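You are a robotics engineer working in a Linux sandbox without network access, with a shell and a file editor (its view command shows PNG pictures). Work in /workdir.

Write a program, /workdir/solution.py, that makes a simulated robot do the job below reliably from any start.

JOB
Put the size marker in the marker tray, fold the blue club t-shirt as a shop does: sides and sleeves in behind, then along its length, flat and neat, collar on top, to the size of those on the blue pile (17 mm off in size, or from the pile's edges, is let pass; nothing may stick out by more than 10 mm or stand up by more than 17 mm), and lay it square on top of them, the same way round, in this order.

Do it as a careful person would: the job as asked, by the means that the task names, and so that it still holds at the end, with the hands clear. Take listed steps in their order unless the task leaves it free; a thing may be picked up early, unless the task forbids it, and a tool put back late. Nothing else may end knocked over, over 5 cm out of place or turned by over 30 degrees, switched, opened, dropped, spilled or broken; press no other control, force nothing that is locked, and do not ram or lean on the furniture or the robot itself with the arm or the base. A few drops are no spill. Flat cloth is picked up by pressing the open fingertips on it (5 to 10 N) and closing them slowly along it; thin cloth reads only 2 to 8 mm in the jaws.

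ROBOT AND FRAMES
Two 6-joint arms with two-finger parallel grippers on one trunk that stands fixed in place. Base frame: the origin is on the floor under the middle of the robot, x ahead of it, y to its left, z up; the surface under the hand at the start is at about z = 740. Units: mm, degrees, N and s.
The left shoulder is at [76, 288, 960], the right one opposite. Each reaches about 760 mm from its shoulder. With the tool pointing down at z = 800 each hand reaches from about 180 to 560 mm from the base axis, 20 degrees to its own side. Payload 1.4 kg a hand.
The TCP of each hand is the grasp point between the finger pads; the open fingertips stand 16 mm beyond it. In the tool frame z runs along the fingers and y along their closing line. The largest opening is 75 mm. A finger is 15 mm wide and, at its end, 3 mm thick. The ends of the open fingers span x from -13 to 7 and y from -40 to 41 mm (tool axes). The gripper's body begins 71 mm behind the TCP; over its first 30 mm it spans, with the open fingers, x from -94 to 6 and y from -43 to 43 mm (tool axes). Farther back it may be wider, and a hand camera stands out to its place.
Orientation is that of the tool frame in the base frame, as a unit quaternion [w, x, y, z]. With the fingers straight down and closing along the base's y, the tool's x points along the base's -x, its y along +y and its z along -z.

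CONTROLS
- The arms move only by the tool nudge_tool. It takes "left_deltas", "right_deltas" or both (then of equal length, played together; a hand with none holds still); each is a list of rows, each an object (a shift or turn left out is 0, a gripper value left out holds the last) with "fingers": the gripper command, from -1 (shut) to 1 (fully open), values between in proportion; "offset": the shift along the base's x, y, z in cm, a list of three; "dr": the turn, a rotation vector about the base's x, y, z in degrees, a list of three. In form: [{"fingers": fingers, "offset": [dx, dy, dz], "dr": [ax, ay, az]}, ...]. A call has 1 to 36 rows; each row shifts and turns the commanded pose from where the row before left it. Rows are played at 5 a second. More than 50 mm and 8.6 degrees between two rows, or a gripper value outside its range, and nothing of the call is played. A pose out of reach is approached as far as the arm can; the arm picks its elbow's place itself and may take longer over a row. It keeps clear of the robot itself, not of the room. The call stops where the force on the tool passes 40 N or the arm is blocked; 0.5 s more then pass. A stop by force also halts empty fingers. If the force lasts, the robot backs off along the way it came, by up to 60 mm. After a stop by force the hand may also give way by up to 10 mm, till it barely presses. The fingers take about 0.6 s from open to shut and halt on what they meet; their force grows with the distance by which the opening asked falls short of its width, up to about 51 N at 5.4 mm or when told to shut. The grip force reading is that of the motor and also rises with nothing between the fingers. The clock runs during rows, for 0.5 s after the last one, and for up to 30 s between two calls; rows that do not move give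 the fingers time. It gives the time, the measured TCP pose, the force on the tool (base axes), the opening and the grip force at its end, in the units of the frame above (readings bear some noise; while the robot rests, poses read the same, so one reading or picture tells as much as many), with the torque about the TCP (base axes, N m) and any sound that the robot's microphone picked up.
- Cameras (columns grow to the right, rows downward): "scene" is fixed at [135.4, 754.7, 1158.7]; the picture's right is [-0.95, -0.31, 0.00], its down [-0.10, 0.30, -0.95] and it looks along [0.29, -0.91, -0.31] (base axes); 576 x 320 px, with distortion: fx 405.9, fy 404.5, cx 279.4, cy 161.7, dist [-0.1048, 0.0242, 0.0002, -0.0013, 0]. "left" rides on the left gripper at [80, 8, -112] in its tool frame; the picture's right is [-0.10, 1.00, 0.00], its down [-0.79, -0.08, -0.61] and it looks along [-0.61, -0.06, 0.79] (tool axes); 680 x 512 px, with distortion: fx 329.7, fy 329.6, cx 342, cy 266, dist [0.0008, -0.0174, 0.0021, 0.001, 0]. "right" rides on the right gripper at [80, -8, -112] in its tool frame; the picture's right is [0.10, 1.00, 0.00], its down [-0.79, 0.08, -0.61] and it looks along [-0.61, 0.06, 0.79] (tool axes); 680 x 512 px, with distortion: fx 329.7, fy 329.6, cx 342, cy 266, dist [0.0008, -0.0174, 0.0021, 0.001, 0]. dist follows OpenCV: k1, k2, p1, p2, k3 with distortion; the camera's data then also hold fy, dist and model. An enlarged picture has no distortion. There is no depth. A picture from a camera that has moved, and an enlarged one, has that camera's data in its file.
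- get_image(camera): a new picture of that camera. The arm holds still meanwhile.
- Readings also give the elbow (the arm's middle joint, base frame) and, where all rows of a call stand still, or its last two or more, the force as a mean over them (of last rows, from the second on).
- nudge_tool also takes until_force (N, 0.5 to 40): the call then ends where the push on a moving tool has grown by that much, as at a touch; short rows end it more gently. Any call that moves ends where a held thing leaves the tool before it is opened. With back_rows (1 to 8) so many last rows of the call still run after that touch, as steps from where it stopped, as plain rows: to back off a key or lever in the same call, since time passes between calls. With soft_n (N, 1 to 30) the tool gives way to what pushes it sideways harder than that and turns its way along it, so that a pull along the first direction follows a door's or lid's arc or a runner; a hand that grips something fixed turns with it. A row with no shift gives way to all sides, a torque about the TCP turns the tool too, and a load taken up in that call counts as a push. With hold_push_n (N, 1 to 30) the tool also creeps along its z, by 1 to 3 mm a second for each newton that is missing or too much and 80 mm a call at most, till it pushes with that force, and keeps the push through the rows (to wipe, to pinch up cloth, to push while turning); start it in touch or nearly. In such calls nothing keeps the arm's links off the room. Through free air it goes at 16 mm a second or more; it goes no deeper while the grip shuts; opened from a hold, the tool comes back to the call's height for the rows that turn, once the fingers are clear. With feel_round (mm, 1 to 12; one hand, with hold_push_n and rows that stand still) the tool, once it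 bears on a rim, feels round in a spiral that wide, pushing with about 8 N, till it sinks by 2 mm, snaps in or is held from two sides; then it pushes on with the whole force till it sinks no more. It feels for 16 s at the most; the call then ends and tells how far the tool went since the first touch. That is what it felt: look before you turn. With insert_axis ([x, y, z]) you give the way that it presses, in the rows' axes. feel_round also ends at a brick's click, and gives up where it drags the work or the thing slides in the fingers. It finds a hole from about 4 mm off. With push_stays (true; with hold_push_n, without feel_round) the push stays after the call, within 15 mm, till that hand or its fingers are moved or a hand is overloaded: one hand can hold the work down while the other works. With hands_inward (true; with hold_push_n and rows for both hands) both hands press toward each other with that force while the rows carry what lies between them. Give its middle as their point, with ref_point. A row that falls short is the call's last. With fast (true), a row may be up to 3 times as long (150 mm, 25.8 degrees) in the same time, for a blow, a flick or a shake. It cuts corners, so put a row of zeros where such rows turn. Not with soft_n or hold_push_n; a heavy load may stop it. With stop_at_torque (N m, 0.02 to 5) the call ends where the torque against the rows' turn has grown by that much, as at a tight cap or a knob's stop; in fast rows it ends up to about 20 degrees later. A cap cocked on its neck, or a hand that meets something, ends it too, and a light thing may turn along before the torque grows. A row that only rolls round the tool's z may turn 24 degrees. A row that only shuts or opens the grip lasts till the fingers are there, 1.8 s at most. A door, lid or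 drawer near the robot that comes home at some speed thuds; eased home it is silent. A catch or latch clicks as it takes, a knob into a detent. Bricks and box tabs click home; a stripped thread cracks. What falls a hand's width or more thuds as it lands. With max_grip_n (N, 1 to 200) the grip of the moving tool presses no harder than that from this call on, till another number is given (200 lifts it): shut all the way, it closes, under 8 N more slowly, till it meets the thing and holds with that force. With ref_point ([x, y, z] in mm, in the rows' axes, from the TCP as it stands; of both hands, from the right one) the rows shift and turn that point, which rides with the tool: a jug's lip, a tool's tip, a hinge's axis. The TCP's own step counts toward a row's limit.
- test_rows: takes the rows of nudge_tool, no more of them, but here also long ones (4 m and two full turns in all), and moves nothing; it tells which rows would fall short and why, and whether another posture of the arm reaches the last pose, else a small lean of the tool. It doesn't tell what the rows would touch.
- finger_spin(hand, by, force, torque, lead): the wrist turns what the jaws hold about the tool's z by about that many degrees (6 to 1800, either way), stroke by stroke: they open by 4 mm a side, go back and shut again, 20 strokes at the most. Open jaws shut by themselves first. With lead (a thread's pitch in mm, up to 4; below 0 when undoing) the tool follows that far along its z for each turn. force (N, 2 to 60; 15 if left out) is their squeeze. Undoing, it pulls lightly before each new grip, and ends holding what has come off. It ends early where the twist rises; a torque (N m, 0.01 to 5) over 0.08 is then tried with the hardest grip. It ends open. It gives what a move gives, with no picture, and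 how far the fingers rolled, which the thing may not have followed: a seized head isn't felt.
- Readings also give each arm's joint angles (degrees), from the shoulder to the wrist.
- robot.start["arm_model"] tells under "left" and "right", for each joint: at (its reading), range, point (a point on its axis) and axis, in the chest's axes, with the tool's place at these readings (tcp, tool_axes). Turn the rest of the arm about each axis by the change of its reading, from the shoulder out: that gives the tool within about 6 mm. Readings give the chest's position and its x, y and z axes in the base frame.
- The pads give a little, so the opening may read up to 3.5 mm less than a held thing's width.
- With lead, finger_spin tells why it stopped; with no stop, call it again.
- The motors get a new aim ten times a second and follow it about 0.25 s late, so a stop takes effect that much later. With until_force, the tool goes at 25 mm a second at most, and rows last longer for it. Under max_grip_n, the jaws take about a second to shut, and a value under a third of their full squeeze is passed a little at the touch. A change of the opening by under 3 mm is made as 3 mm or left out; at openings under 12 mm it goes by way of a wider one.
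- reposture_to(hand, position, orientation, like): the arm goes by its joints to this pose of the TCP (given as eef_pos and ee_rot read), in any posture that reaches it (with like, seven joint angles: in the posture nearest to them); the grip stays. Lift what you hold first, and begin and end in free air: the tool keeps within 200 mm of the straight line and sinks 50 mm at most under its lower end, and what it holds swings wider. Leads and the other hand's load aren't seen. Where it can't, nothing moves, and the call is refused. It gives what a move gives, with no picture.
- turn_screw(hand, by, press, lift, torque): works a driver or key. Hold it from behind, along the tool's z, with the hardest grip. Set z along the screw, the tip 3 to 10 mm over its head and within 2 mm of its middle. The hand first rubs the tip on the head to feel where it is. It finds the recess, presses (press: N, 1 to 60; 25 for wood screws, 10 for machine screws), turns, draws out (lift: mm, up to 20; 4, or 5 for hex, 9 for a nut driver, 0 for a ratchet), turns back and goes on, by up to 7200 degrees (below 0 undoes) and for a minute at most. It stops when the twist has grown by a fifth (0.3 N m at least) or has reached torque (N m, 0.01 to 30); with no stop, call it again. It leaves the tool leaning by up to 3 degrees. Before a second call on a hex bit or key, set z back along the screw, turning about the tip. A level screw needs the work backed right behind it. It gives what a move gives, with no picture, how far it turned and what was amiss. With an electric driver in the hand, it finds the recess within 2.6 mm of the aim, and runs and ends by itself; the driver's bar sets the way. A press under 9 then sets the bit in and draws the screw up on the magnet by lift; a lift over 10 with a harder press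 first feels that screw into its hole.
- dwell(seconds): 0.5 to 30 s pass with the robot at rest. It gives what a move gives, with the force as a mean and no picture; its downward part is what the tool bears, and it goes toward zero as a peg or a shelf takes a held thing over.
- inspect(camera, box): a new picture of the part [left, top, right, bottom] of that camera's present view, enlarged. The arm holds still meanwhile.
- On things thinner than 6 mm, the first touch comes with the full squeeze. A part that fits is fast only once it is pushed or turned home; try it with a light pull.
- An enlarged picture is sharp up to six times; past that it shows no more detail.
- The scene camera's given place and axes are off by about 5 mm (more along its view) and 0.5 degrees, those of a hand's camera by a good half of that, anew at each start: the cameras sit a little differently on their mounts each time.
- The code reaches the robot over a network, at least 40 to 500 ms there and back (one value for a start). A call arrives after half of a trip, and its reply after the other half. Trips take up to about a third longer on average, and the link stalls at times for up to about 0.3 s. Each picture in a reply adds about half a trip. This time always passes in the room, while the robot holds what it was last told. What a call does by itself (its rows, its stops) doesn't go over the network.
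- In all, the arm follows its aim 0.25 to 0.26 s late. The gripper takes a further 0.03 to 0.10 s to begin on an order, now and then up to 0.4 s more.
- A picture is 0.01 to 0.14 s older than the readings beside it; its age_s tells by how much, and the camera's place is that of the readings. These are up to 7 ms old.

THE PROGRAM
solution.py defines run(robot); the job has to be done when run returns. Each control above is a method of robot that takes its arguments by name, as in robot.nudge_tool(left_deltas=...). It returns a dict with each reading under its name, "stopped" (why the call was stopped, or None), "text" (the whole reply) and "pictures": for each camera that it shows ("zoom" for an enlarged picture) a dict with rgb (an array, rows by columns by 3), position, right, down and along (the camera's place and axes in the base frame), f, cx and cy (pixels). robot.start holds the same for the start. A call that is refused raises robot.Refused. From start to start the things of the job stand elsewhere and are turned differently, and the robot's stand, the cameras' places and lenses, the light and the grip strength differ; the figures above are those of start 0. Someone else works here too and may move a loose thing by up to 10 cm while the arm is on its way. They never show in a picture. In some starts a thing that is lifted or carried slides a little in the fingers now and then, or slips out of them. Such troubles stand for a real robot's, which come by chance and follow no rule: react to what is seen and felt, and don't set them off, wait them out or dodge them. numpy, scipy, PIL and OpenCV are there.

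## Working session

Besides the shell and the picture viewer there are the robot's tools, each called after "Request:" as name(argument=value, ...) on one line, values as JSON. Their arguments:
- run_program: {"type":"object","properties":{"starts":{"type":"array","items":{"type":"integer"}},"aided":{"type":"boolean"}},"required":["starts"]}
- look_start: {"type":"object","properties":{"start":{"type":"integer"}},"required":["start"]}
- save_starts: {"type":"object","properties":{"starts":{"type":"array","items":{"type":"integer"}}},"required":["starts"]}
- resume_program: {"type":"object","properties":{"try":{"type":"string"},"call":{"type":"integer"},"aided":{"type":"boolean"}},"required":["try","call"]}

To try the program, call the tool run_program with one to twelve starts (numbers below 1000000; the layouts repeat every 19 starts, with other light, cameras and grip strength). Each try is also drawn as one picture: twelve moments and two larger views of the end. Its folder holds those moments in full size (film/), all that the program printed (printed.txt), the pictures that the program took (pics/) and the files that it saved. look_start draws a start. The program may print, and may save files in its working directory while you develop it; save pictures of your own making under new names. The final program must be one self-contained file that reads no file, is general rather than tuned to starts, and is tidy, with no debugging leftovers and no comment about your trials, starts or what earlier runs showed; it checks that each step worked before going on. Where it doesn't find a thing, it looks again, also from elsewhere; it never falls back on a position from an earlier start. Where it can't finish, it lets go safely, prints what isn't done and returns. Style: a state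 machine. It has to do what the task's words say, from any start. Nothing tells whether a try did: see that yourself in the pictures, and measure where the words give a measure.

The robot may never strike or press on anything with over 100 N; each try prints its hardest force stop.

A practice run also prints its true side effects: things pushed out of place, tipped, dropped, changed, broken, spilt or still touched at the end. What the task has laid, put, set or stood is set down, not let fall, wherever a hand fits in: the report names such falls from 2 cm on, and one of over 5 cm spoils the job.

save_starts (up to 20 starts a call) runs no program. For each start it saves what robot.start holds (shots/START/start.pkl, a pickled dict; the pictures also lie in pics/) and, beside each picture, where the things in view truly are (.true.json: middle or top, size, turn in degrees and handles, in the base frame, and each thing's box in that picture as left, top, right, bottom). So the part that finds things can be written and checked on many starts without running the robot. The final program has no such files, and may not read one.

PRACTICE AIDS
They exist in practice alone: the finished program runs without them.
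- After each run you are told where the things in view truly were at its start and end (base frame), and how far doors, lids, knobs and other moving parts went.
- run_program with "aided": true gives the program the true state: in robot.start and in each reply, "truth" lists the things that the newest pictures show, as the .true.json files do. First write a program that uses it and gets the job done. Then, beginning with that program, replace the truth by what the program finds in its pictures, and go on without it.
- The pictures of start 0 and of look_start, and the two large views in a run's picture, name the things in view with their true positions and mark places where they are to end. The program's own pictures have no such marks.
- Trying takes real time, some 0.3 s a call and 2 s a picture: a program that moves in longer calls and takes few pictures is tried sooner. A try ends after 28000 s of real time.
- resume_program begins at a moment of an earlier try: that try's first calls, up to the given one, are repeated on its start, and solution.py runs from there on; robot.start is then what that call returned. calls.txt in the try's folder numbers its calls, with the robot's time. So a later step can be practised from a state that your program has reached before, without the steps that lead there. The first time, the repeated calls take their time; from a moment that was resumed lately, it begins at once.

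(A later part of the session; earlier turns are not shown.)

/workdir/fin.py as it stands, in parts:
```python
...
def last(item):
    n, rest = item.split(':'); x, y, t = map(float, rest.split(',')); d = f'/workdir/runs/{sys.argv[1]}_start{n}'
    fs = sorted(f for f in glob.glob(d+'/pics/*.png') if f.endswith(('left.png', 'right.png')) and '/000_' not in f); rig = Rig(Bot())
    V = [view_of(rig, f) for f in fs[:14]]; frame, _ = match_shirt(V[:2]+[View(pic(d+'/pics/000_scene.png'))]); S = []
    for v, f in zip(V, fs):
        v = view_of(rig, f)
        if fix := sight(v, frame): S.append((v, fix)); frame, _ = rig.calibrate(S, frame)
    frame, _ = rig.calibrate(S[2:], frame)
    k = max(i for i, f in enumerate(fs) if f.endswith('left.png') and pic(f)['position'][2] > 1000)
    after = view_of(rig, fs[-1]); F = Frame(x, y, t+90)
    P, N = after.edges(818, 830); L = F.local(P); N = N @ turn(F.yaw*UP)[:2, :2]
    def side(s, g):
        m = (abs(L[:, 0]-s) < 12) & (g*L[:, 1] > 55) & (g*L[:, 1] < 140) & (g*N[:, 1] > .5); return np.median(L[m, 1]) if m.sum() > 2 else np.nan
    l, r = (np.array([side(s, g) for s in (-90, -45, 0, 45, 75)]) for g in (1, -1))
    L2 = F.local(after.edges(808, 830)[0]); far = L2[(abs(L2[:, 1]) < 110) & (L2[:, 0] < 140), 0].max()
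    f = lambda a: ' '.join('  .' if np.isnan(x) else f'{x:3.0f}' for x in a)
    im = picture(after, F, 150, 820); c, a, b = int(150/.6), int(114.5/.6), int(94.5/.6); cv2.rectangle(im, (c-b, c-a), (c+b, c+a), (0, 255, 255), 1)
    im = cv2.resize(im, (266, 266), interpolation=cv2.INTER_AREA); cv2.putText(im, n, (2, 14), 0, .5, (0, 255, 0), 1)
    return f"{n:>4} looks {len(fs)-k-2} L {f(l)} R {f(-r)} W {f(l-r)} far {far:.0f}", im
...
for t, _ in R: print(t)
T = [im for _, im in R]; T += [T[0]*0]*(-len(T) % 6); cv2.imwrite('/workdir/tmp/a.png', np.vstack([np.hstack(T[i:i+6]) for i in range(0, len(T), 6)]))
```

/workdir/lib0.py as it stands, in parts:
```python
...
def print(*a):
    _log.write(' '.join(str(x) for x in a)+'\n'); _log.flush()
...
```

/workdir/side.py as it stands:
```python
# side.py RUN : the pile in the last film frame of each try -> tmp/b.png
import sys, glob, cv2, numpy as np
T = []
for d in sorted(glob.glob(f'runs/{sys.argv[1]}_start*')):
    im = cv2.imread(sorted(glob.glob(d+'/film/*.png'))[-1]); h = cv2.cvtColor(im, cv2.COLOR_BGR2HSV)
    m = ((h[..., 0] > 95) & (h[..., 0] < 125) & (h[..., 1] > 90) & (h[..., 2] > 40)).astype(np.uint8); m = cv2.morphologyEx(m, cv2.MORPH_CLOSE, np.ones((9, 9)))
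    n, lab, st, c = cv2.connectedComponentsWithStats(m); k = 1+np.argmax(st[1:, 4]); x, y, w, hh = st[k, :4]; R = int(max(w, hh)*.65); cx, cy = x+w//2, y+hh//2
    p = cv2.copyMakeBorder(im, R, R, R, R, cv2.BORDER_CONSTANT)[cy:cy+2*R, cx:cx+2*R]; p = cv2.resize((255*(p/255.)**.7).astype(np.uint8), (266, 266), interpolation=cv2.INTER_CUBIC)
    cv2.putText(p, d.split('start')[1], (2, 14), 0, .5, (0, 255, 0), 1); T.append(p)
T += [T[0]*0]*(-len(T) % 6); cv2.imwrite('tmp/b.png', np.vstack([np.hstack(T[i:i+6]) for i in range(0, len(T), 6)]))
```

Request:
run_program(starts=[298,299,300,301,302,303,304,305,306,307,308,309], aided=false)

```text
start 298: the program ran to its end; ended at 303 s after 146 calls; force stops 0; side effects: none; picture: runs/094_start298/film.png
truly, at the start (base frame, mm): size marker middle [251.0, -256.0, 812.0], turned -90.0 degrees; tray top [505.0, -325.0, 744.0], turned -90.0 degrees; blue club t-shirt middle [451.0, 65.0, 742.0], its own corners (two of the hem, then the upper outer ends) [[208.0, 215.0, 742.0], [232.0, -117.0, 742.0], [583.0, -178.0, 743.0], [548.0, 325.0, 743.0]], the middle of its top edge [653.0, 80.0, 742.0], 100% lying open; folded club t-shirt middle [296.0, -257.0, 792.0], turned -90.0 degrees; folded club t-shirt middle [304.0, -251.0, 771.0], turned -89.0 degrees; folded club t-shirt middle [296.0, -260.0, 750.0], turned -91.0 degrees; marker tray middle [505.0, -325.0, 748.0], turned -90.0 degrees
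truly, at the end (base frame, mm): size marker middle [509.0, -325.0, 754.0], turned 179.0 degrees; tray top [505.0, -325.0, 744.0], turned -90.0 degrees; blue club t-shirt middle [284.0, -254.0, 816.0], its own corners (two of the hem, then the upper outer ends) [[386.0, -182.0, 811.0], [355.0, -259.0, 817.0], [333.0, -210.0, 815.0], [348.0, -249.0, 816.0]], the middle of its top edge [404.0, -262.0, 805.0], 30% lying open; folded club t-shirt middle [296.0, -257.0, 792.0], turned -90.0 degrees; folded club t-shirt middle [304.0, -251.0, 771.0], turned -89.0 degrees; folded club t-shirt middle [296.0, -260.0, 750.0], turned -91.0 degrees; marker tray middle [505.0, -325.0, 748.0], turned -90.0 degrees
Done.

start 299: the program ran to its end; ended at 405 s after 191 calls; force stops 0; side effects: none; picture: runs/094_start299/film.png
truly, at the start (base frame, mm): size marker middle [348.0, -388.0, 812.0], turned -96.0 degrees; tray top [605.0, -375.0, 744.0], turned -90.0 degrees; blue club t-shirt middle [530.0, 53.0, 742.0], its own corners (two of the hem, then the upper outer ends) [[273.0, 177.0, 742.0], [331.0, -151.0, 742.0], [686.0, -176.0, 743.0], [600.0, 321.0, 743.0]], the middle of its top edge [730.0, 88.0, 742.0], 100% lying open; folded club t-shirt middle [393.0, -393.0, 792.0], turned -96.0 degrees; folded club t-shirt middle [399.0, -393.0, 771.0], turned -95.0 degrees; folded club t-shirt middle [393.0, -400.0, 750.0], turned -97.0 degrees; marker tray middle [605.0, -375.0, 748.0], turned -90.0 degrees
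truly, at the end (base frame, mm): size marker middle [604.0, -380.0, 754.0], turned -1.0 degrees; tray top [605.0, -375.0, 744.0], turned -90.0 degrees; blue club t-shirt middle [356.0, -408.0, 817.0], its own corners (two of the hem, then the upper outer ends) [[452.0, -364.0, 809.0], [438.0, -411.0, 816.0], [413.0, -381.0, 823.0], [429.0, -404.0, 818.0]], the middle of its top edge [468.0, -439.0, 804.0], 29% lying open; folded club t-shirt middle [369.0, -402.0, 792.0], turned -94.0 degrees; folded club t-shirt middle [376.0, -406.0, 771.0], turned -94.0 degrees; folded club t-shirt middle [371.0, -405.0, 750.0], turned -95.0 degrees
Done.

start 300: the program ran to its end; ended at 394 s after 157 calls; force stops 0; side effects: none; picture: runs/094_start300/film.png
truly, at the start (base frame, mm): size marker middle [282.0, -316.0, 812.0], turned -88.0 degrees; tray top [555.0, -325.0, 744.0], turned -90.0 degrees; blue club t-shirt middle [506.0, 99.0, 742.0], its own corners (two of the hem, then the upper outer ends) [[246.0, 216.0, 742.0], [313.0, -110.0, 742.0], [669.0, -125.0, 743.0], [568.0, 369.0, 743.0]], the middle of its top edge [705.0, 140.0, 742.0], 100% lying open; folded club t-shirt middle [327.0, -315.0, 792.0], turned -88.0 degrees; folded club t-shirt middle [335.0, -307.0, 771.0], turned -86.0 degrees; folded club t-shirt middle [329.0, -316.0, 750.0], turned -89.0 degrees; marker tray middle [555.0, -325.0, 748.0], turned -90.0 degrees
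truly, at the end (base frame, mm): size marker middle [557.0, -325.0, 754.0], turned 0.0 degrees; tray top [555.0, -325.0, 744.0], turned -90.0 degrees; blue club t-shirt middle [299.0, -322.0, 817.0], its own corners (two of the hem, then the upper outer ends) [[379.0, -267.0, 807.0], [383.0, -328.0, 817.0], [344.0, -274.0, 820.0], [356.0, -310.0, 806.0]], the middle of its top edge [419.0, -318.0, 804.0], 28% lying open; folded club t-shirt middle [320.0, -324.0, 792.0], turned -88.0 degrees; folded club t-shirt middle [328.0, -318.0, 771.0], turned -87.0 degrees; folded club t-shirt middle [323.0, -319.0, 750.0], turned -89.0 degrees; marker tray middle [555.0, -325.0, 748.0], turned -90.0 degrees
Done.

start 301: the program ran to its end; ended at 327 s after 160 calls; force stops 0; side effects: none; picture: runs/094_start301/film.png
truly, at the start (base frame, mm): size marker middle [274.0, -232.0, 812.0], turned -90.0 degrees; tray top [555.0, -275.0, 744.0], turned -90.0 degrees; blue club t-shirt middle [478.0, 165.0, 742.0], its own corners (two of the hem, then the upper outer ends) [[245.0, 329.0, 742.0], [248.0, -4.0, 742.0], [595.0, -86.0, 743.0], [590.0, 418.0, 743.0]], the middle of its top edge [681.0, 167.0, 742.0], 100% lying open; folded club t-shirt middle [319.0, -234.0, 792.0], turned -90.0 degrees; folded club t-shirt middle [327.0, -228.0, 771.0], turned -89.0 degrees; folded club t-shirt middle [319.0, -237.0, 750.0], turned -92.0 degrees; marker tray middle [555.0, -275.0, 748.0], turned -90.0 degrees
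truly, at the end (base frame, mm): size marker middle [557.0, -275.0, 754.0], turned 180.0 degrees; tray top [555.0, -275.0, 744.0], turned -90.0 degrees; blue club t-shirt middle [307.0, -239.0, 817.0], its own corners (two of the hem, then the upper outer ends) [[402.0, -179.0, 805.0], [405.0, -262.0, 818.0], [346.0, -188.0, 819.0], [368.0, -215.0, 808.0]], the middle of its top edge [423.0, -268.0, 812.0], 27% lying open; folded club t-shirt middle [317.0, -244.0, 792.0], turned -91.0 degrees; folded club t-shirt middle [323.0, -239.0, 771.0], turned -90.0 degrees; folded club t-shirt middle [316.0, -241.0, 750.0], turned -92.0 degrees; marker tray middle [555.0, -275.0, 748.0], turned -90.0 degrees
Done.

start 302: the program ran to its end; ended at 349 s after 142 calls; force stops 0; side effects: none; picture: runs/094_start302/film.png
truly, at the start (base frame, mm): size marker middle [289.0, -290.0, 812.0], turned -82.0 degrees; tray top [555.0, -325.0, 744.0], turned -90.0 degrees; blue club t-shirt middle [470.0, 109.0, 742.0], its own corners (two of the hem, then the upper outer ends) [[211.0, 228.0, 742.0], [275.0, -98.0, 742.0], [631.0, -117.0, 743.0], [534.0, 378.0, 743.0]], the middle of its top edge [669.0, 148.0, 742.0], 100% lying open; folded club t-shirt middle [334.0, -285.0, 792.0], turned -82.0 degrees; folded club t-shirt middle [340.0, -274.0, 771.0], turned -81.0 degrees; folded club t-shirt middle [336.0, -281.0, 750.0], turned -84.0 degrees; marker tray middle [555.0, -325.0, 748.0], turned -90.0 degrees
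truly, at the end (base frame, mm): size marker middle [556.0, -325.0, 754.0], turned 1.0 degrees; tray top [555.0, -325.0, 744.0], turned -90.0 degrees; blue club t-shirt middle [323.0, -287.0, 816.0], its own corners (two of the hem, then the upper outer ends) [[403.0, -263.0, 818.0], [389.0, -279.0, 811.0], [365.0, -228.0, 823.0], [390.0, -280.0, 814.0]], the middle of its top edge [444.0, -275.0, 804.0], 29% lying open; folded club t-shirt middle [335.0, -285.0, 792.0], turned -82.0 degrees; folded club t-shirt middle [341.0, -274.0, 771.0], turned -81.0 degrees; folded club t-shirt middle [337.0, -281.0, 750.0], turned -83.0 degrees; marker tray middle [555.0, -325.0, 748.0], turned -90.0 degrees
Done.

start 303: the program ran to its end; ended at 326 s after 160 calls; force stops 0; side effects: none; picture: runs/094_start303/film.png
truly, at the start (base frame, mm): size marker middle [301.0, -294.0, 812.0], turned -78.0 degrees; tray top [555.0, -325.0, 744.0], turned -90.0 degrees; blue club t-shirt middle [471.0, 100.0, 742.0], its own corners (two of the hem, then the upper outer ends) [[226.0, 246.0, 742.0], [255.0, -86.0, 742.0], [608.0, -141.0, 743.0], [563.0, 362.0, 743.0]], the middle of its top edge [673.0, 118.0, 742.0], 100% lying open; folded club t-shirt middle [346.0, -286.0, 792.0], turned -78.0 degrees; folded club t-shirt middle [351.0, -275.0, 771.0], turned -77.0 degrees; folded club t-shirt middle [348.0, -282.0, 750.0], turned -80.0 degrees; marker tray middle [555.0, -325.0, 748.0], turned -90.0 degrees
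truly, at the end (base frame, mm): size marker middle [555.0, -324.0, 754.0], turned 0.0 degrees; tray top [555.0, -325.0, 744.0], turned -90.0 degrees; blue club t-shirt middle [336.0, -288.0, 815.0], its own corners (two of the hem, then the upper outer ends) [[408.0, -239.0, 809.0], [428.0, -305.0, 812.0], [373.0, -219.0, 817.0], [417.0, -278.0, 807.0]], the middle of its top edge [459.0, -284.0, 804.0], 29% lying open; folded club t-shirt middle [345.0, -285.0, 792.0], turned -76.0 degrees; folded club t-shirt middle [353.0, -275.0, 771.0], turned -77.0 degrees; folded club t-shirt middle [349.0, -282.0, 750.0], turned -79.0 degrees; marker tray middle [555.0, -325.0, 748.0], turned -90.0 degrees
Done.

start 304: the program ran to its end; ended at 344 s after 158 calls; force stops 0; side effects: none; picture: runs/094_start304/film.png
truly, at the start (base frame, mm): size marker middle [284.0, -279.0, 812.0], turned -88.0 degrees; tray top [555.0, -275.0, 744.0], turned -90.0 degrees; blue club t-shirt middle [505.0, 131.0, 742.0], its own corners (two of the hem, then the upper outer ends) [[273.0, 297.0, 742.0], [274.0, -36.0, 742.0], [621.0, -121.0, 743.0], [619.0, 384.0, 743.0]], the middle of its top edge [708.0, 132.0, 742.0], 100% lying open; folded club t-shirt middle [330.0, -278.0, 792.0], turned -88.0 degrees; folded club t-shirt middle [337.0, -271.0, 771.0], turned -87.0 degrees; folded club t-shirt middle [331.0, -279.0, 750.0], turned -90.0 degrees; marker tray middle [555.0, -275.0, 748.0], turned -90.0 degrees
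truly, at the end (base frame, mm): size marker middle [559.0, -279.0, 754.0], turned -1.0 degrees; tray top [555.0, -275.0, 744.0], turned -90.0 degrees; blue club t-shirt middle [317.0, -286.0, 817.0], its own corners (two of the hem, then the upper outer ends) [[402.0, -252.0, 812.0], [413.0, -313.0, 811.0], [351.0, -228.0, 819.0], [376.0, -262.0, 809.0]], the middle of its top edge [433.0, -307.0, 804.0], 27% lying open; folded club t-shirt middle [325.0, -287.0, 792.0], turned -88.0 degrees; folded club t-shirt middle [333.0, -284.0, 771.0], turned -87.0 degrees; folded club t-shirt middle [328.0, -284.0, 750.0], turned -88.0 degrees; marker tray middle [555.0, -275.0, 748.0], turned -90.0 degrees
Done.

start 305: the program ran to its end; ended at 456 s after 189 calls; force stops 0; side effects: none; picture: runs/094_start305/film.png
truly, at the start (base frame, mm): size marker middle [302.0, -280.0, 812.0], turned -77.0 degrees; tray top [555.0, -275.0, 744.0], turned -90.0 degrees; blue club t-shirt middle [430.0, 162.0, 742.0], its own corners (two of the hem, then the upper outer ends) [[184.0, 307.0, 742.0], [215.0, -25.0, 742.0], [568.0, -78.0, 743.0], [521.0, 424.0, 743.0]], the middle of its top edge [632.0, 181.0, 742.0], 100% lying open; folded club t-shirt middle [347.0, -270.0, 792.0], turned -76.0 degrees; folded club t-shirt middle [352.0, -261.0, 771.0], turned -75.0 degrees; folded club t-shirt middle [348.0, -266.0, 750.0], turned -78.0 degrees; marker tray middle [555.0, -275.0, 748.0], turned -90.0 degrees
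truly, at the end (base frame, mm): size marker middle [559.0, -274.0, 754.0], turned 2.0 degrees; tray top [555.0, -275.0, 744.0], turned -90.0 degrees; blue club t-shirt middle [336.0, -283.0, 816.0], its own corners (two of the hem, then the upper outer ends) [[414.0, -205.0, 810.0], [442.0, -300.0, 809.0], [371.0, -219.0, 822.0], [401.0, -261.0, 808.0]], the middle of its top edge [451.0, -282.0, 804.0], 28% lying open; folded club t-shirt middle [347.0, -276.0, 792.0], turned -77.0 degrees; folded club t-shirt middle [353.0, -271.0, 771.0], turned -76.0 degrees; folded club t-shirt middle [348.0, -271.0, 750.0], turned -78.0 degrees; marker tray middle [555.0, -275.0, 748.0], turned -90.0 degrees
Done.

start 306: the program ran to its end; ended at 356 s after 170 calls; force stops 0; side effects: none; picture: runs/094_start306/film.png
truly, at the start (base frame, mm): size marker middle [253.0, -257.0, 812.0], turned -92.0 degrees; tray top [505.0, -275.0, 744.0], turned -90.0 degrees; blue club t-shirt middle [412.0, 132.0, 742.0], its own corners (two of the hem, then the upper outer ends) [[180.0, 298.0, 742.0], [181.0, -35.0, 742.0], [528.0, -120.0, 743.0], [526.0, 385.0, 743.0]], the middle of its top edge [615.0, 133.0, 742.0], 100% lying open; folded club t-shirt middle [299.0, -260.0, 792.0], turned -92.0 degrees; folded club t-shirt middle [304.0, -256.0, 771.0], turned -91.0 degrees; folded club t-shirt middle [298.0, -264.0, 750.0], turned -94.0 degrees; marker tray middle [505.0, -275.0, 748.0], turned -90.0 degrees
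truly, at the end (base frame, mm): size marker middle [507.0, -276.0, 754.0], turned -179.0 degrees; tray top [505.0, -275.0, 744.0], turned -90.0 degrees; blue club t-shirt middle [294.0, -268.0, 816.0], its own corners (two of the hem, then the upper outer ends) [[389.0, -217.0, 810.0], [389.0, -323.0, 810.0], [340.0, -208.0, 827.0], [358.0, -262.0, 808.0]], the middle of its top edge [408.0, -291.0, 804.0], 29% lying open; folded club t-shirt middle [305.0, -267.0, 792.0], turned -93.0 degrees; folded club t-shirt middle [310.0, -265.0, 771.0], turned -91.0 degrees; folded club t-shirt middle [304.0, -266.0, 750.0], turned -93.0 degrees; marker tray middle [505.0, -275.0, 748.0], turned -90.0 degrees
Done.

start 307: the program ran to its end; ended at 313 s after 146 calls; force stops 0; side effects: none; picture: runs/094_start307/film.png
truly, at the start (base frame, mm): size marker middle [292.0, -254.0, 812.0], turned -92.0 degrees; tray top [555.0, -325.0, 744.0], turned -90.0 degrees; blue club t-shirt middle [484.0, 123.0, 742.0], its own corners (two of the hem, then the upper outer ends) [[275.0, 318.0, 742.0], [234.0, -13.0, 742.0], [566.0, -141.0, 743.0], [629.0, 359.0, 743.0]], the middle of its top edge [685.0, 98.0, 742.0], 100% lying open; folded club t-shirt middle [337.0, -256.0, 792.0], turned -92.0 degrees; folded club t-shirt middle [343.0, -252.0, 771.0], turned -90.0 degrees; folded club t-shirt middle [337.0, -260.0, 750.0], turned -93.0 degrees; marker tray middle [555.0, -325.0, 748.0], turned -90.0 degrees
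truly, at the end (base frame, mm): size marker middle [557.0, -326.0, 754.0], turned -179.0 degrees; tray top [555.0, -325.0, 744.0], turned -90.0 degrees; blue club t-shirt middle [324.0, -250.0, 817.0], its own corners (two of the hem, then the upper outer ends) [[418.0, -227.0, 817.0], [404.0, -243.0, 820.0], [359.0, -201.0, 820.0], [392.0, -239.0, 811.0]], the middle of its top edge [439.0, -272.0, 819.0], 27% lying open; folded club t-shirt middle [338.0, -256.0, 792.0], turned -92.0 degrees; folded club t-shirt middle [344.0, -252.0, 771.0], turned -90.0 degrees; folded club t-shirt middle [338.0, -260.0, 750.0], turned -93.0 degrees; marker tray middle [555.0, -325.0, 748.0], turned -90.0 degrees
Done.

start 308: the program ran to its end; ended at 331 s after 145 calls; force stops 0; side effects: none; picture: runs/094_start308/film.png
truly, at the start (base frame, mm): size marker middle [328.0, -300.0, 812.0], turned -87.0 degrees; tray top [605.0, -375.0, 744.0], turned -90.0 degrees; blue club t-shirt middle [513.0, 96.0, 742.0], its own corners (two of the hem, then the upper outer ends) [[259.0, 225.0, 742.0], [309.0, -104.0, 742.0], [665.0, -136.0, 743.0], [588.0, 363.0, 743.0]], the middle of its top edge [714.0, 126.0, 742.0], 100% lying open; folded club t-shirt middle [373.0, -299.0, 792.0], turned -87.0 degrees; folded club t-shirt middle [381.0, -291.0, 771.0], turned -86.0 degrees; folded club t-shirt middle [376.0, -300.0, 750.0], turned -89.0 degrees; marker tray middle [605.0, -375.0, 748.0], turned -90.0 degrees
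truly, at the end (base frame, mm): size marker middle [608.0, -377.0, 754.0], turned 0.0 degrees; tray top [605.0, -375.0, 744.0], turned -90.0 degrees; blue club t-shirt middle [364.0, -292.0, 817.0], its own corners (two of the hem, then the upper outer ends) [[453.0, -248.0, 810.0], [451.0, -291.0, 814.0], [397.0, -241.0, 816.0], [424.0, -277.0, 809.0]], the middle of its top edge [481.0, -294.0, 808.0], 27% lying open; folded club t-shirt middle [374.0, -299.0, 792.0], turned -87.0 degrees; folded club t-shirt middle [381.0, -291.0, 771.0], turned -86.0 degrees; folded club t-shirt middle [376.0, -300.0, 750.0], turned -89.0 degrees
Done.

start 309: the program ran to its end; ended at 332 s after 158 calls; force stops 0; side effects: none; picture: runs/094_start309/film.png
truly, at the start (base frame, mm): size marker middle [255.0, -299.0, 812.0], turned -87.0 degrees; tray top [505.0, -275.0, 744.0], turned -90.0 degrees; blue club t-shirt middle [429.0, 168.0, 742.0], its own corners (two of the hem, then the upper outer ends) [[202.0, 340.0, 742.0], [194.0, 7.0, 742.0], [538.0, -87.0, 743.0], [550.0, 417.0, 743.0]], the middle of its top edge [632.0, 163.0, 742.0], 100% lying open; folded club t-shirt middle [300.0, -297.0, 792.0], turned -87.0 degrees; folded club t-shirt middle [307.0, -289.0, 771.0], turned -86.0 degrees; folded club t-shirt middle [302.0, -297.0, 750.0], turned -88.0 degrees; marker tray middle [505.0, -275.0, 748.0], turned -90.0 degrees
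truly, at the end (base frame, mm): size marker middle [505.0, -277.0, 754.0], turned 0.0 degrees; tray top [505.0, -275.0, 744.0], turned -90.0 degrees; blue club t-shirt middle [300.0, -305.0, 816.0], its own corners (two of the hem, then the upper outer ends) [[387.0, -260.0, 818.0], [376.0, -321.0, 820.0], [329.0, -234.0, 826.0], [360.0, -301.0, 808.0]], the middle of its top edge [422.0, -311.0, 804.0], 28% lying open; folded club t-shirt middle [313.0, -304.0, 792.0], turned -86.0 degrees; folded club t-shirt middle [317.0, -301.0, 771.0], turned -86.0 degrees; folded club t-shirt middle [312.0, -301.0, 750.0], turned -87.0 degrees; marker tray middle [505.0, -275.0, 748.0], turned -90.0 degrees
Done.
```

```bash
cd /workdir && python3 -W ignore meas.py 094 | cut -c1-100 && cp tmp/a.png tmp/a094.png && python3 -W ignore fin.py 094 "298:296,-257,-90 299:369,-402,-94 300:320,-324,-88 301:317,-244,-91 302:335,-285,-82 303:345,-285,-76 304:325,-287,-88 305:347,-276,-77 306:305,-267,-93 307:338,-256,-92 308:374,-299,-87 309:313,-304,-86" && python3 side.py 094 && python3 -c "
import cv2, numpy as np
cv2.imwrite('/workdir/tmp/c.png', np.vstack([cv2.imread('/workdir/tmp/a094.png'), cv2.imread('/workdir/tmp/a.png')]))"
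```

```text
 298 L  95  93  94  99  99 R  91  90  91  95  97 W 186 182 185 194 196 far 120 | Done.
 299 L  87  88  87  91  87 R 105 108 110 110 104 W 191 195 197 201 191 far 122 | Done.
 300 L  89  90  92  94  88 R  92  89  88  90  90 W 180 179 180 184 178 far 110 | Done.
 301 L  89  88  93  98  96 R  86  87  91  91  89 W 174 175 184 189 186 far 119 | Done.
 302 L  90  88  89  91  91 R  90  88  90  91   . W 180 176 178 183   . far 128 | Done.
 303 L  83  88  93 101 105 R  85  88  92  98 103 W 168 175 185 199 209 far 121 | Done.
 304 L  89  86  84  86  85 R  88  89  93  92  94 W 176 175 176 179 179 far 130 | Done.
 305 L  85  85  89  92  82 R  87  92  97 104 104 W 172 177 187 196 186 far 122 | Done.
 306 L  87  88  90  96  93 R  92  91  96 101 103 W 179 179 186 197 196 far 117 | Done.
 307 L  97  92  93  96  92 R  93  86  87  92  92 W 189 178 181 188 185 far 116 | Done.
 308 L  87  87  88  91  92 R  87  82  85  85  78 W 175 169 172 176 170 far 120 | Done.
 309 L  87  89  94  98  98 R  93  94  96  91  92 W 181 184 190 189 190 far 120 | Done.
 298 looks 1 L  92  92  93  99  99 R  93  91  92  95  97 W 185 182 186 194 195 far 117
 299 looks 4 L  76  77  78  79  74 R 103 104   .   .  99 W 179 181   .   . 173 far 122
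 300 looks 2 L  86  88  91  93  85 R  92  90  89  90  88 W 178 178 180 183 173 far 106
 301 looks 2 L  89  92  97 101 103 R   .  83  83  82  83 W   . 175 179 183 186 far 133
 302 looks 1 L  94  93  95  99  97 R  86  82  84  85   . W 180 175 179 184   . far 122
 303 looks 3 L  85  88  94 104 103 R  86  89  93  97   . W 171 177 187 201   . far 111
 304 looks 2 L  85  83  80  82  81 R  91  89  90  94  96 W 176 171 170 175 177 far 136
 305 looks 4 L  77  78  83  87  76 R  96 101 105 110 110 W 172 178 188 197 186 far 121
 306 looks 2 L  84  86  89  96  92 R  96  95  98 101 101 W 180 180 187 197 193 far 115
 307 looks 1 L  91  87  88  92  89 R 100  90  92  96  96 W 191 177 180 188 185 far 120
 308 looks 1 L  88  88  89  93  94 R  87  81  83  83  79 W 175 169 172 176 173 far 125
 309 looks 2 L  80  80  85  87  88 R 100  99 100 101  99 W 180 179 185 188 187 far 110
```

View /workdir/tmp/c.png

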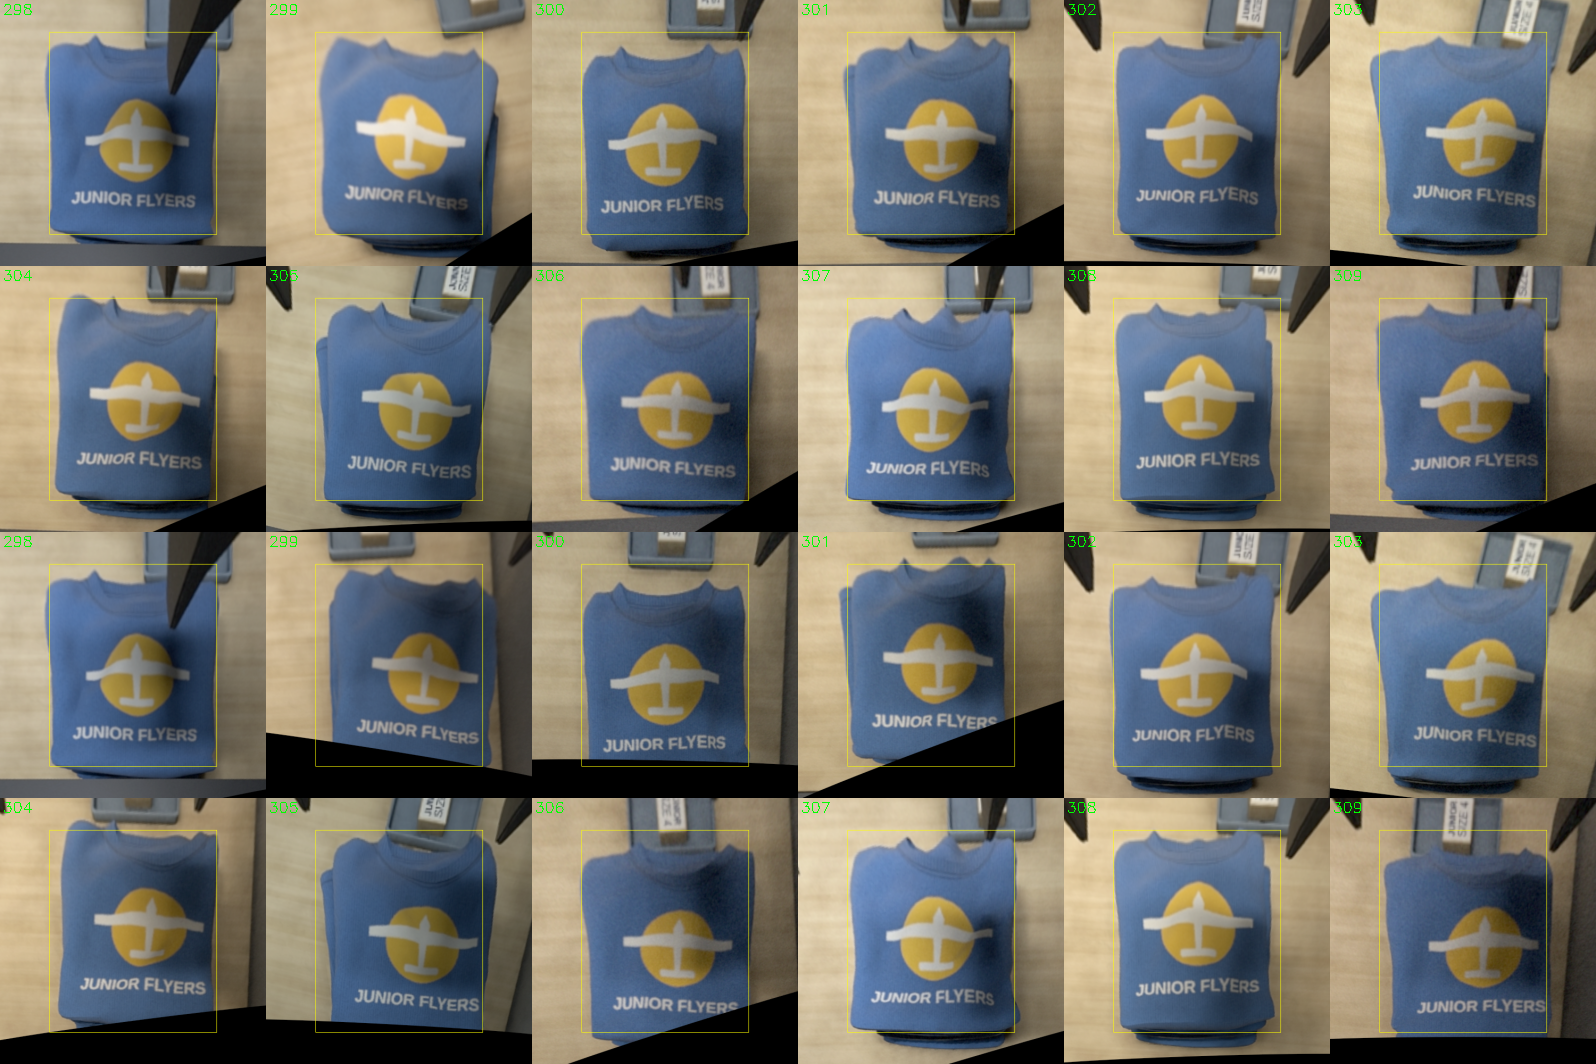

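View /workdir/tmp/b.png

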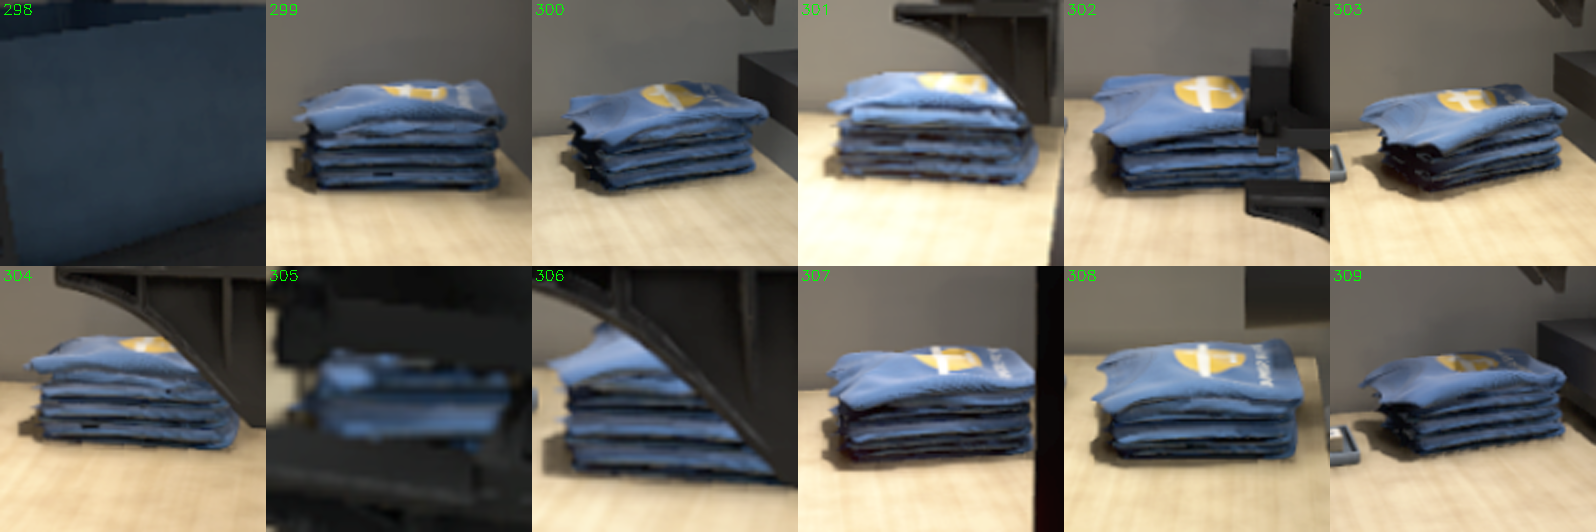

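```bash
cd /workdir && sed -e 's/im = cv2.resize(im, (266, 266), interpolation=cv2.INTER_AREA); //' -e 's/T += \[T\[0\]\*0\]\*(-len(T) % 6); //' -e "s/cv2.rectangle(im, (c-b, c-a), (c+b, c+a), (0, 255, 255), 1)/cv2.rectangle(im, (c-b, c-a), (c+b, c+a), (0, 255, 255), 1); k = int(17\/.6); cv2.rectangle(im, (c-b-k, c-a-k), (c+b+k, c+a+k), (0, 0, 255), 1); cv2.rectangle(im, (c-b+k, c-a+k), (c+b-k, c+a-k), (0, 0, 255), 1); im = im[20:-20, 50:-50].copy()/" fin.py > fin2.py && python3 -W ignore fin2.py 094 "299:369,-402,-94 301:317,-244,-91 303:345,-285,-76 305:347,-276,-77"
```

```text
 299 looks 11 L  76  77  78  79  74 R 103 104   .   .  99 W 179 181   .   . 173 far 122
 301 looks 9 L  89  92  97 101 103 R   .  83  83  82  83 W   . 175 179 183 186 far 133
 303 looks 9 L  85  88  94 104 103 R  86  89  93  97   . W 171 177 187 201   . far 111
 305 looks 11 L  77  78  83  87  76 R  96 101 105 110 110 W 172 178 188 197 186 far 121
```

View /workdir/tmp/a.png

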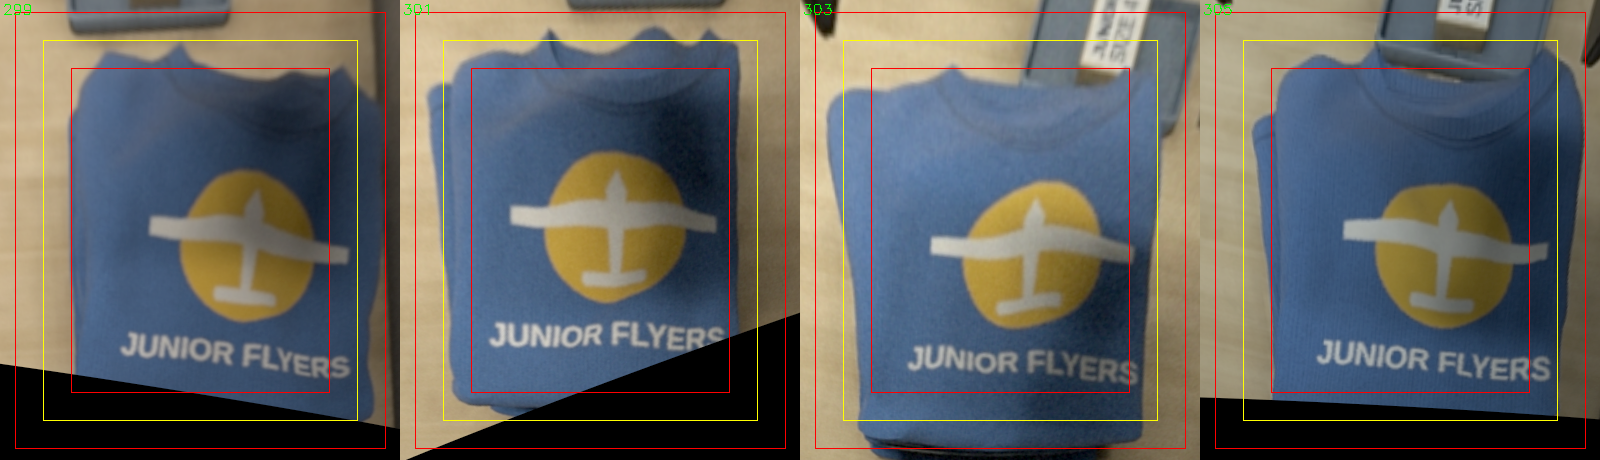

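```bash
cd /workdir; grep -h "TIPS\|PINCH\|STRIP\|FOLD\|HALF" runs/088_start400/log.txt | cut -c1-200; sed -n 80,140p dev2.py; grep -n "def between_folds" -A16 m2_vision.py
```

```text
TIPS m0 own [-224, 167, -224, -166, 122, -252, 122, 252] neck [210, 0] top 748.0
TIPS m0 own [-223, 166, -223, -166, 117, -250, 123, 252] neck [210, 1] top 747.0
PINCH ([185, 85], [188, 80], 2.9) ([-211, 92], [-211, 89], 3.2)
TIPS m1 own [-223, 36, -223, -165, 124, -251, 111, -62] neck [209, -1] top 760.0
PINCH ([187, -74], [190, -78], 2.9) ([-211, -81], [-212, -85], 2.7)
TIPS m2 own [-220, 23, -219, -42, 116, 56, 112, -63] neck [205, -2] top 766.0
TIPS m2 own [-225, 20, -222, -50, 111, 55, 106, -65] neck [201, -5] top 766.0
PINCH ([-23, 71], [-15, 57], 6.5) ([-20, -57], [-14, -57], 6.9)
TIPS hang own [-21, -5, -26, -18, 14, 41, -20, -21] neck [30, -43] z [841, 846, 892, 859] top 1048.0 corners [64, -67, -2, 79, -69, -34, 61, -92]
TIPS hang own [-22, 6, -16, -15, 1, 54, -19, -10] neck [32, -35] z [858, 853, 910, 872] top 1057.0 corners [69, -82, -1, 82, -59, 16, -3, -83]
TIPS laid own [69, 8, 68, -17, 29, 56, 60, -2] neck [98, -34] z [815, 815, 822, 816] top 839.0 corners [93, -102, 94, 84, -111, 83, -120, -84]
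TIPS end own [68, 8, 68, -17, 27, 56, 60, -2] neck [98, -33] z [815, 815, 822, 816] top 839.0 corners [94, -101, 92, 85, -113, 80, -119, -87]
TIPS last own [69, 7, 68, -17, 28, 55, 60, -3] neck [98, -35] z [815, 815, 822, 816] top 839.0 corners [109, -88, 93, 84, -119, 75, -120, -86]
    if name == 'pile' and J.pile: piles(J, 'seen')
@after(Job, 'measure_shirt')
def _(J, r, guess):
    J.nm = getattr(J, 'nm', 0)+1; log('FOUND', J.nm, np.array(J.shirt.frame), J.shirt.folds.ravel(), 'off', np.array(J.shirt.frame)-guess.frame); n = len(J.shirt.folds); F = J.shirt.frame
    cv2.imwrite(f'v{4 if abs(F.yaw) < 45 and n == 2 else n+1}.png', picture(J.rig.last, F.moved(0, 0, -90), 300 if n < 2 else 170, 746, 1, 300))
    o = J.robot.seen.get('blue club t-shirt')
    if o: log('TIPS', f'm{n}', 'own', I(F.local(J.mine(np.array(o['own_corners']))).ravel()), 'neck', I(F.local(J.mine(o['neck']))), 'top', o['top_z'])
_find_tray = find_tray
def find_tray(view, around):
    r = _find_tray(view, around); log('  tray', r and np.array(r), r and round(match([view], View.tray, TRAY, 12, 750, r, 1, 1, [r.yaw])[1], 2)); return r
@after(Job, 'corrected')
def _(J, r, stop, views): log('  hover', *[r[h].tip[:2]-stop[h].tip[:2] for h in r])
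@after(Rig, 'lower')
def _(rig, r, stop, *a): log('  lowered', *[rig.pose(h).tip-stop[h].tip for h in stop])
@after(Job, 'pinch_up')
def _(J, r, stop, *a): log('PINCH', *[(I(J.shirt.frame.local(stop[h].tip)), I(J.shirt.frame.local(p)), J.rig.opening(h)) for h, p in zip(HANDS, r)])
@after(Rig, 'carry')
def _(rig, r, stops, *a):
    J = rig.robot.job
    if 'left' in stops[0] and rig.pose('left').tip[2] > 1000 and hasattr(J, 'mine'):
        l, r = rig.pose('left').tip, rig.pose('right').tip; tips(J, Frame(*(l+r)[:2]/2, bearing(l-r)-90), 'hang')
@after(Job, 'withdraw')
def _(J, r):
    if hasattr(J, 'mine') and r == J.check_laid: tips(J, J.pile, 'laid')
def end_views(J):
    F = J.pile
    rig = J.rig; top = rig.last; P = rig.eased({'left': Pose(F.at(0, 215, 850), tool_axes(F.yaw-90, 55, F.yaw-90))}); v = rig.look_from(P)[0]; rig.last = top
    u = v.project(np.array([F.at(0, 60, 810)]))[0]; x, y = int(np.clip(u[0], 170, 510)), int(np.clip(u[1], 80, 430))
    im = J.robot.inspect(camera='left', box=[x-170, y-80, x+170, y+80])['pictures']['zoom']['rgb']; cv2.imwrite('s6.png', (255*(np.asarray(im)/255.)**.55).astype(np.uint8)[::-1, ::-1, ::-1]); rig.park('left')
    if hasattr(J, 'mine'): fresh(J); F = frame_of(J, J.robot.piles[0]); tips(J, F, 'end'); piles(J, 'end')
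    im = picture(J.rig.last, F, 170, 820); c = int(170/.6); a, b = int(114.5/.6), int(94.5/.6); cv2.rectangle(im, (c-b, c-a), (c+b, c+a), (0, 255, 255), 1); cv2.imwrite('v6.png', im)
    v = J.rig.last[0]; pickle.dump(dict(view={k: x for k, x in v.__dict__.items() if k not in ('red', 'blueness')}, pile=tuple(F)), open('end.pkl', 'wb'))
@after(Job, 'check_laid')
def _(J, r):
    if J.visits[J.check_laid] == 1: v5 = picture(J.rig.last, J.pile, 170, 820); c = int(170/.6); a, b = int(114.5/.6), int(94.5/.6); cv2.rectangle(v5, (c-b, c-a), (c+b, c+a), (0, 255, 255), 1); cv2.imwrite('v5.png', v5)
    log('OVERHANG', round(overhang(J.rig.last[0], J.pile)), round(match(J.rig.last, View.cloth, LAID, 20, LAID_Z, J.pile, 120, 3, J.pile.yaw+np.arange(-12, 13, 3))[1], 2)); log('BULGE', J.bulge)
@after(Job, 'pat_side')
def _(J, r):
    if hasattr(J, 'mine'): tips(J, J.pile, 'patted')
_return_pile = Job.return_pile
def return_pile(J):
    if J.visits[J.return_pile] == 1: J.rig.park('right'); end_views(J)
    return _return_pile(J)
Job.return_pile = return_pile
@after(Job, 'return_pile')
def _(J, r):
    if r is None and hasattr(J, 'mine'): fresh(J); tips(J, frame_of(J, J.robot.piles[0]), 'last'); piles(J, 'last')
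VARIANTS = [{}]
def run(robot):
    spy = Spy(robot); V = VARIANTS[variant() % len(VARIANTS)]; globals().update(V); log('KIND', ' '.join(f'{k[:6]}={v}' for k, v in V.items() if not isinstance(v, (list, dict)))); spy.job = J = Job(spy)
    try: J.run()
    except Exception: log('CRASH', traceback.format_exc())
257:def between_folds(shirt, along):
258-    """The middle of a shirt with both sides folded in, so far along it, and half its width there."""
259-    left, right = ((distance - along * np.cos(np.radians(angle))) / np.sin(np.radians(angle))
260-                   for angle, distance in shirt.folds)
261-    return shirt.frame.moved(along, (left + right) / 2, shirt.folds[:, 0].mean()), (left - right) / 2
262-
263-
264-# ---------------------------------------------------------------- the flat shirt as a measure
265-
266-EDGE_POINTS, EDGE_NORMALS, _ = visible_edges(FLAT)
267-EDGE_TREE = cKDTree(EDGE_POINTS)
268-
269-Fix = namedtuple("Fix", "centre axes weights share")
270-
271-
272-def fix_camera(view, shirt):
273-    """The camera's pose in the shirt's frame, from the outline, with weights that tell how well each part is known."""
```

```bash
cd /workdir && cat > skew.py <<'E'
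# skew.py RUN.. : sideways offset of the hem corners' mean from the neck, on the strip and when laid (aided dev runs)
import sys, glob, re, json, numpy as np
rows = []
for run in sys.argv[1:]:
    for d in sorted(glob.glob(f'runs/{run}_start*')):
        try: L = open(d+'/log.txt').read().split('\n')
        except OSError: continue
        def tips(tag, k):
            l = [x for x in L if x.startswith('TIPS '+tag)][k]; o, n = [json.loads(x) for x in re.findall(r'\[[^\]]*\]', l)[:2]]; return o, n
        try: (o0, n0), (o1, n1) = tips('m2', -1), tips('laid', 0); p = [x for x in L if x.startswith('PINCH')][-1]
        except IndexError: continue
        q = [json.loads(x) for x in re.findall(r'\[[^\]]*\]', p)]
        h0, h1 = (o0[1]+o0[3])/2, (o1[1]+o1[3])/2
        rows.append((h0, n0[1], h1, n1[1], h1-n1[1]-(h0-n0[1]), q[1][0]-q[3][0], o1[0]-o1[2], o1[1]-o0[1], o1[3]-o0[3]))
        print(d.split('/')[1], 'strip hem %4.0f neck %4.0f | laid hem %4.0f neck %4.0f | skew %4.0f | pinch dL-R %3.0f | hem ds %4.0f | hem corner moves %4.0f %4.0f' % rows[-1])
R = np.array(rows); print('mean', R.mean(0).round(1), '\nsd', R.std(0).round(1), '\ncorr skew', np.corrcoef(R.T)[4].round(2))
E
python3 skew.py 088; python3 skew.py 059 069 073 | tail -3
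```

```text
088_start400 strip hem  -15 neck   -5 | laid hem   -4 neck  -34 | skew   40 | pinch dL-R  -1 | hem ds    1 | hem corner moves  -12   33
088_start401 strip hem    4 neck   -4 | laid hem   -6 neck  -11 | skew   -3 | pinch dL-R   5 | hem ds  -18 | hem corner moves   -4  -16
088_start402 strip hem    2 neck   -1 | laid hem   15 neck   -8 | skew   20 | pinch dL-R   1 | hem ds   10 | hem corner moves   23    4
088_start403 strip hem   11 neck    5 | laid hem   50 neck   -5 | skew   50 | pinch dL-R   5 | hem ds    6 | hem corner moves   71    8
088_start404 strip hem   -3 neck   -7 | laid hem   -0 neck  -21 | skew   16 | pinch dL-R  -1 | hem ds  -19 | hem corner moves   -9   14
088_start405 strip hem   -2 neck   -2 | laid hem   11 neck   -9 | skew   20 | pinch dL-R   2 | hem ds   11 | hem corner moves   20    7
088_start406 strip hem    3 neck   -6 | laid hem   22 neck  -21 | skew   34 | pinch dL-R   3 | hem ds   18 | hem corner moves    8   31
088_start407 strip hem  -23 neck    0 | laid hem    2 neck  -12 | skew   36 | pinch dL-R  -4 | hem ds    4 | hem corner moves   21   28
088_start408 strip hem   -8 neck   -2 | laid hem    7 neck   -9 | skew   22 | pinch dL-R   3 | hem ds    6 | hem corner moves    6   24
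088_start409 strip hem   -8 neck   -9 | laid hem   16 neck   -8 | skew   23 | pinch dL-R   3 | hem ds   -2 | hem corner moves   36   12
088_start410 strip hem  -10 neck   -1 | laid hem   10 neck  -10 | skew   29 | pinch dL-R   0 | hem ds   15 | hem corner moves   17   23
088_start411 strip hem   -4 neck   -6 | laid hem   14 neck   -8 | skew   20 | pinch dL-R  -3 | hem ds  -10 | hem corner moves   10   26
mean [ -4.6  -3.2  11.3 -13.   25.7   1.1   1.8  15.6  16.2] 
sd [ 8.8  3.6 14.4  7.9 12.8  2.8 11.6 21.5 13.6] 
corr skew [-0.16  0.46  0.57 -0.19  1.   -0.15  0.58  0.51  0.62]
mean [ -3.5  -3.5   7.2 -13.5  20.7   2.2   3.2  19.    2.4] 
sd [ 6.8  3.2 10.9  8.3 14.2  2.5 10.9 14.7 20.1] 
corr skew [-0.67  0.42  0.66 -0.13  1.   -0.51  0.47  0.75  0.62]
```

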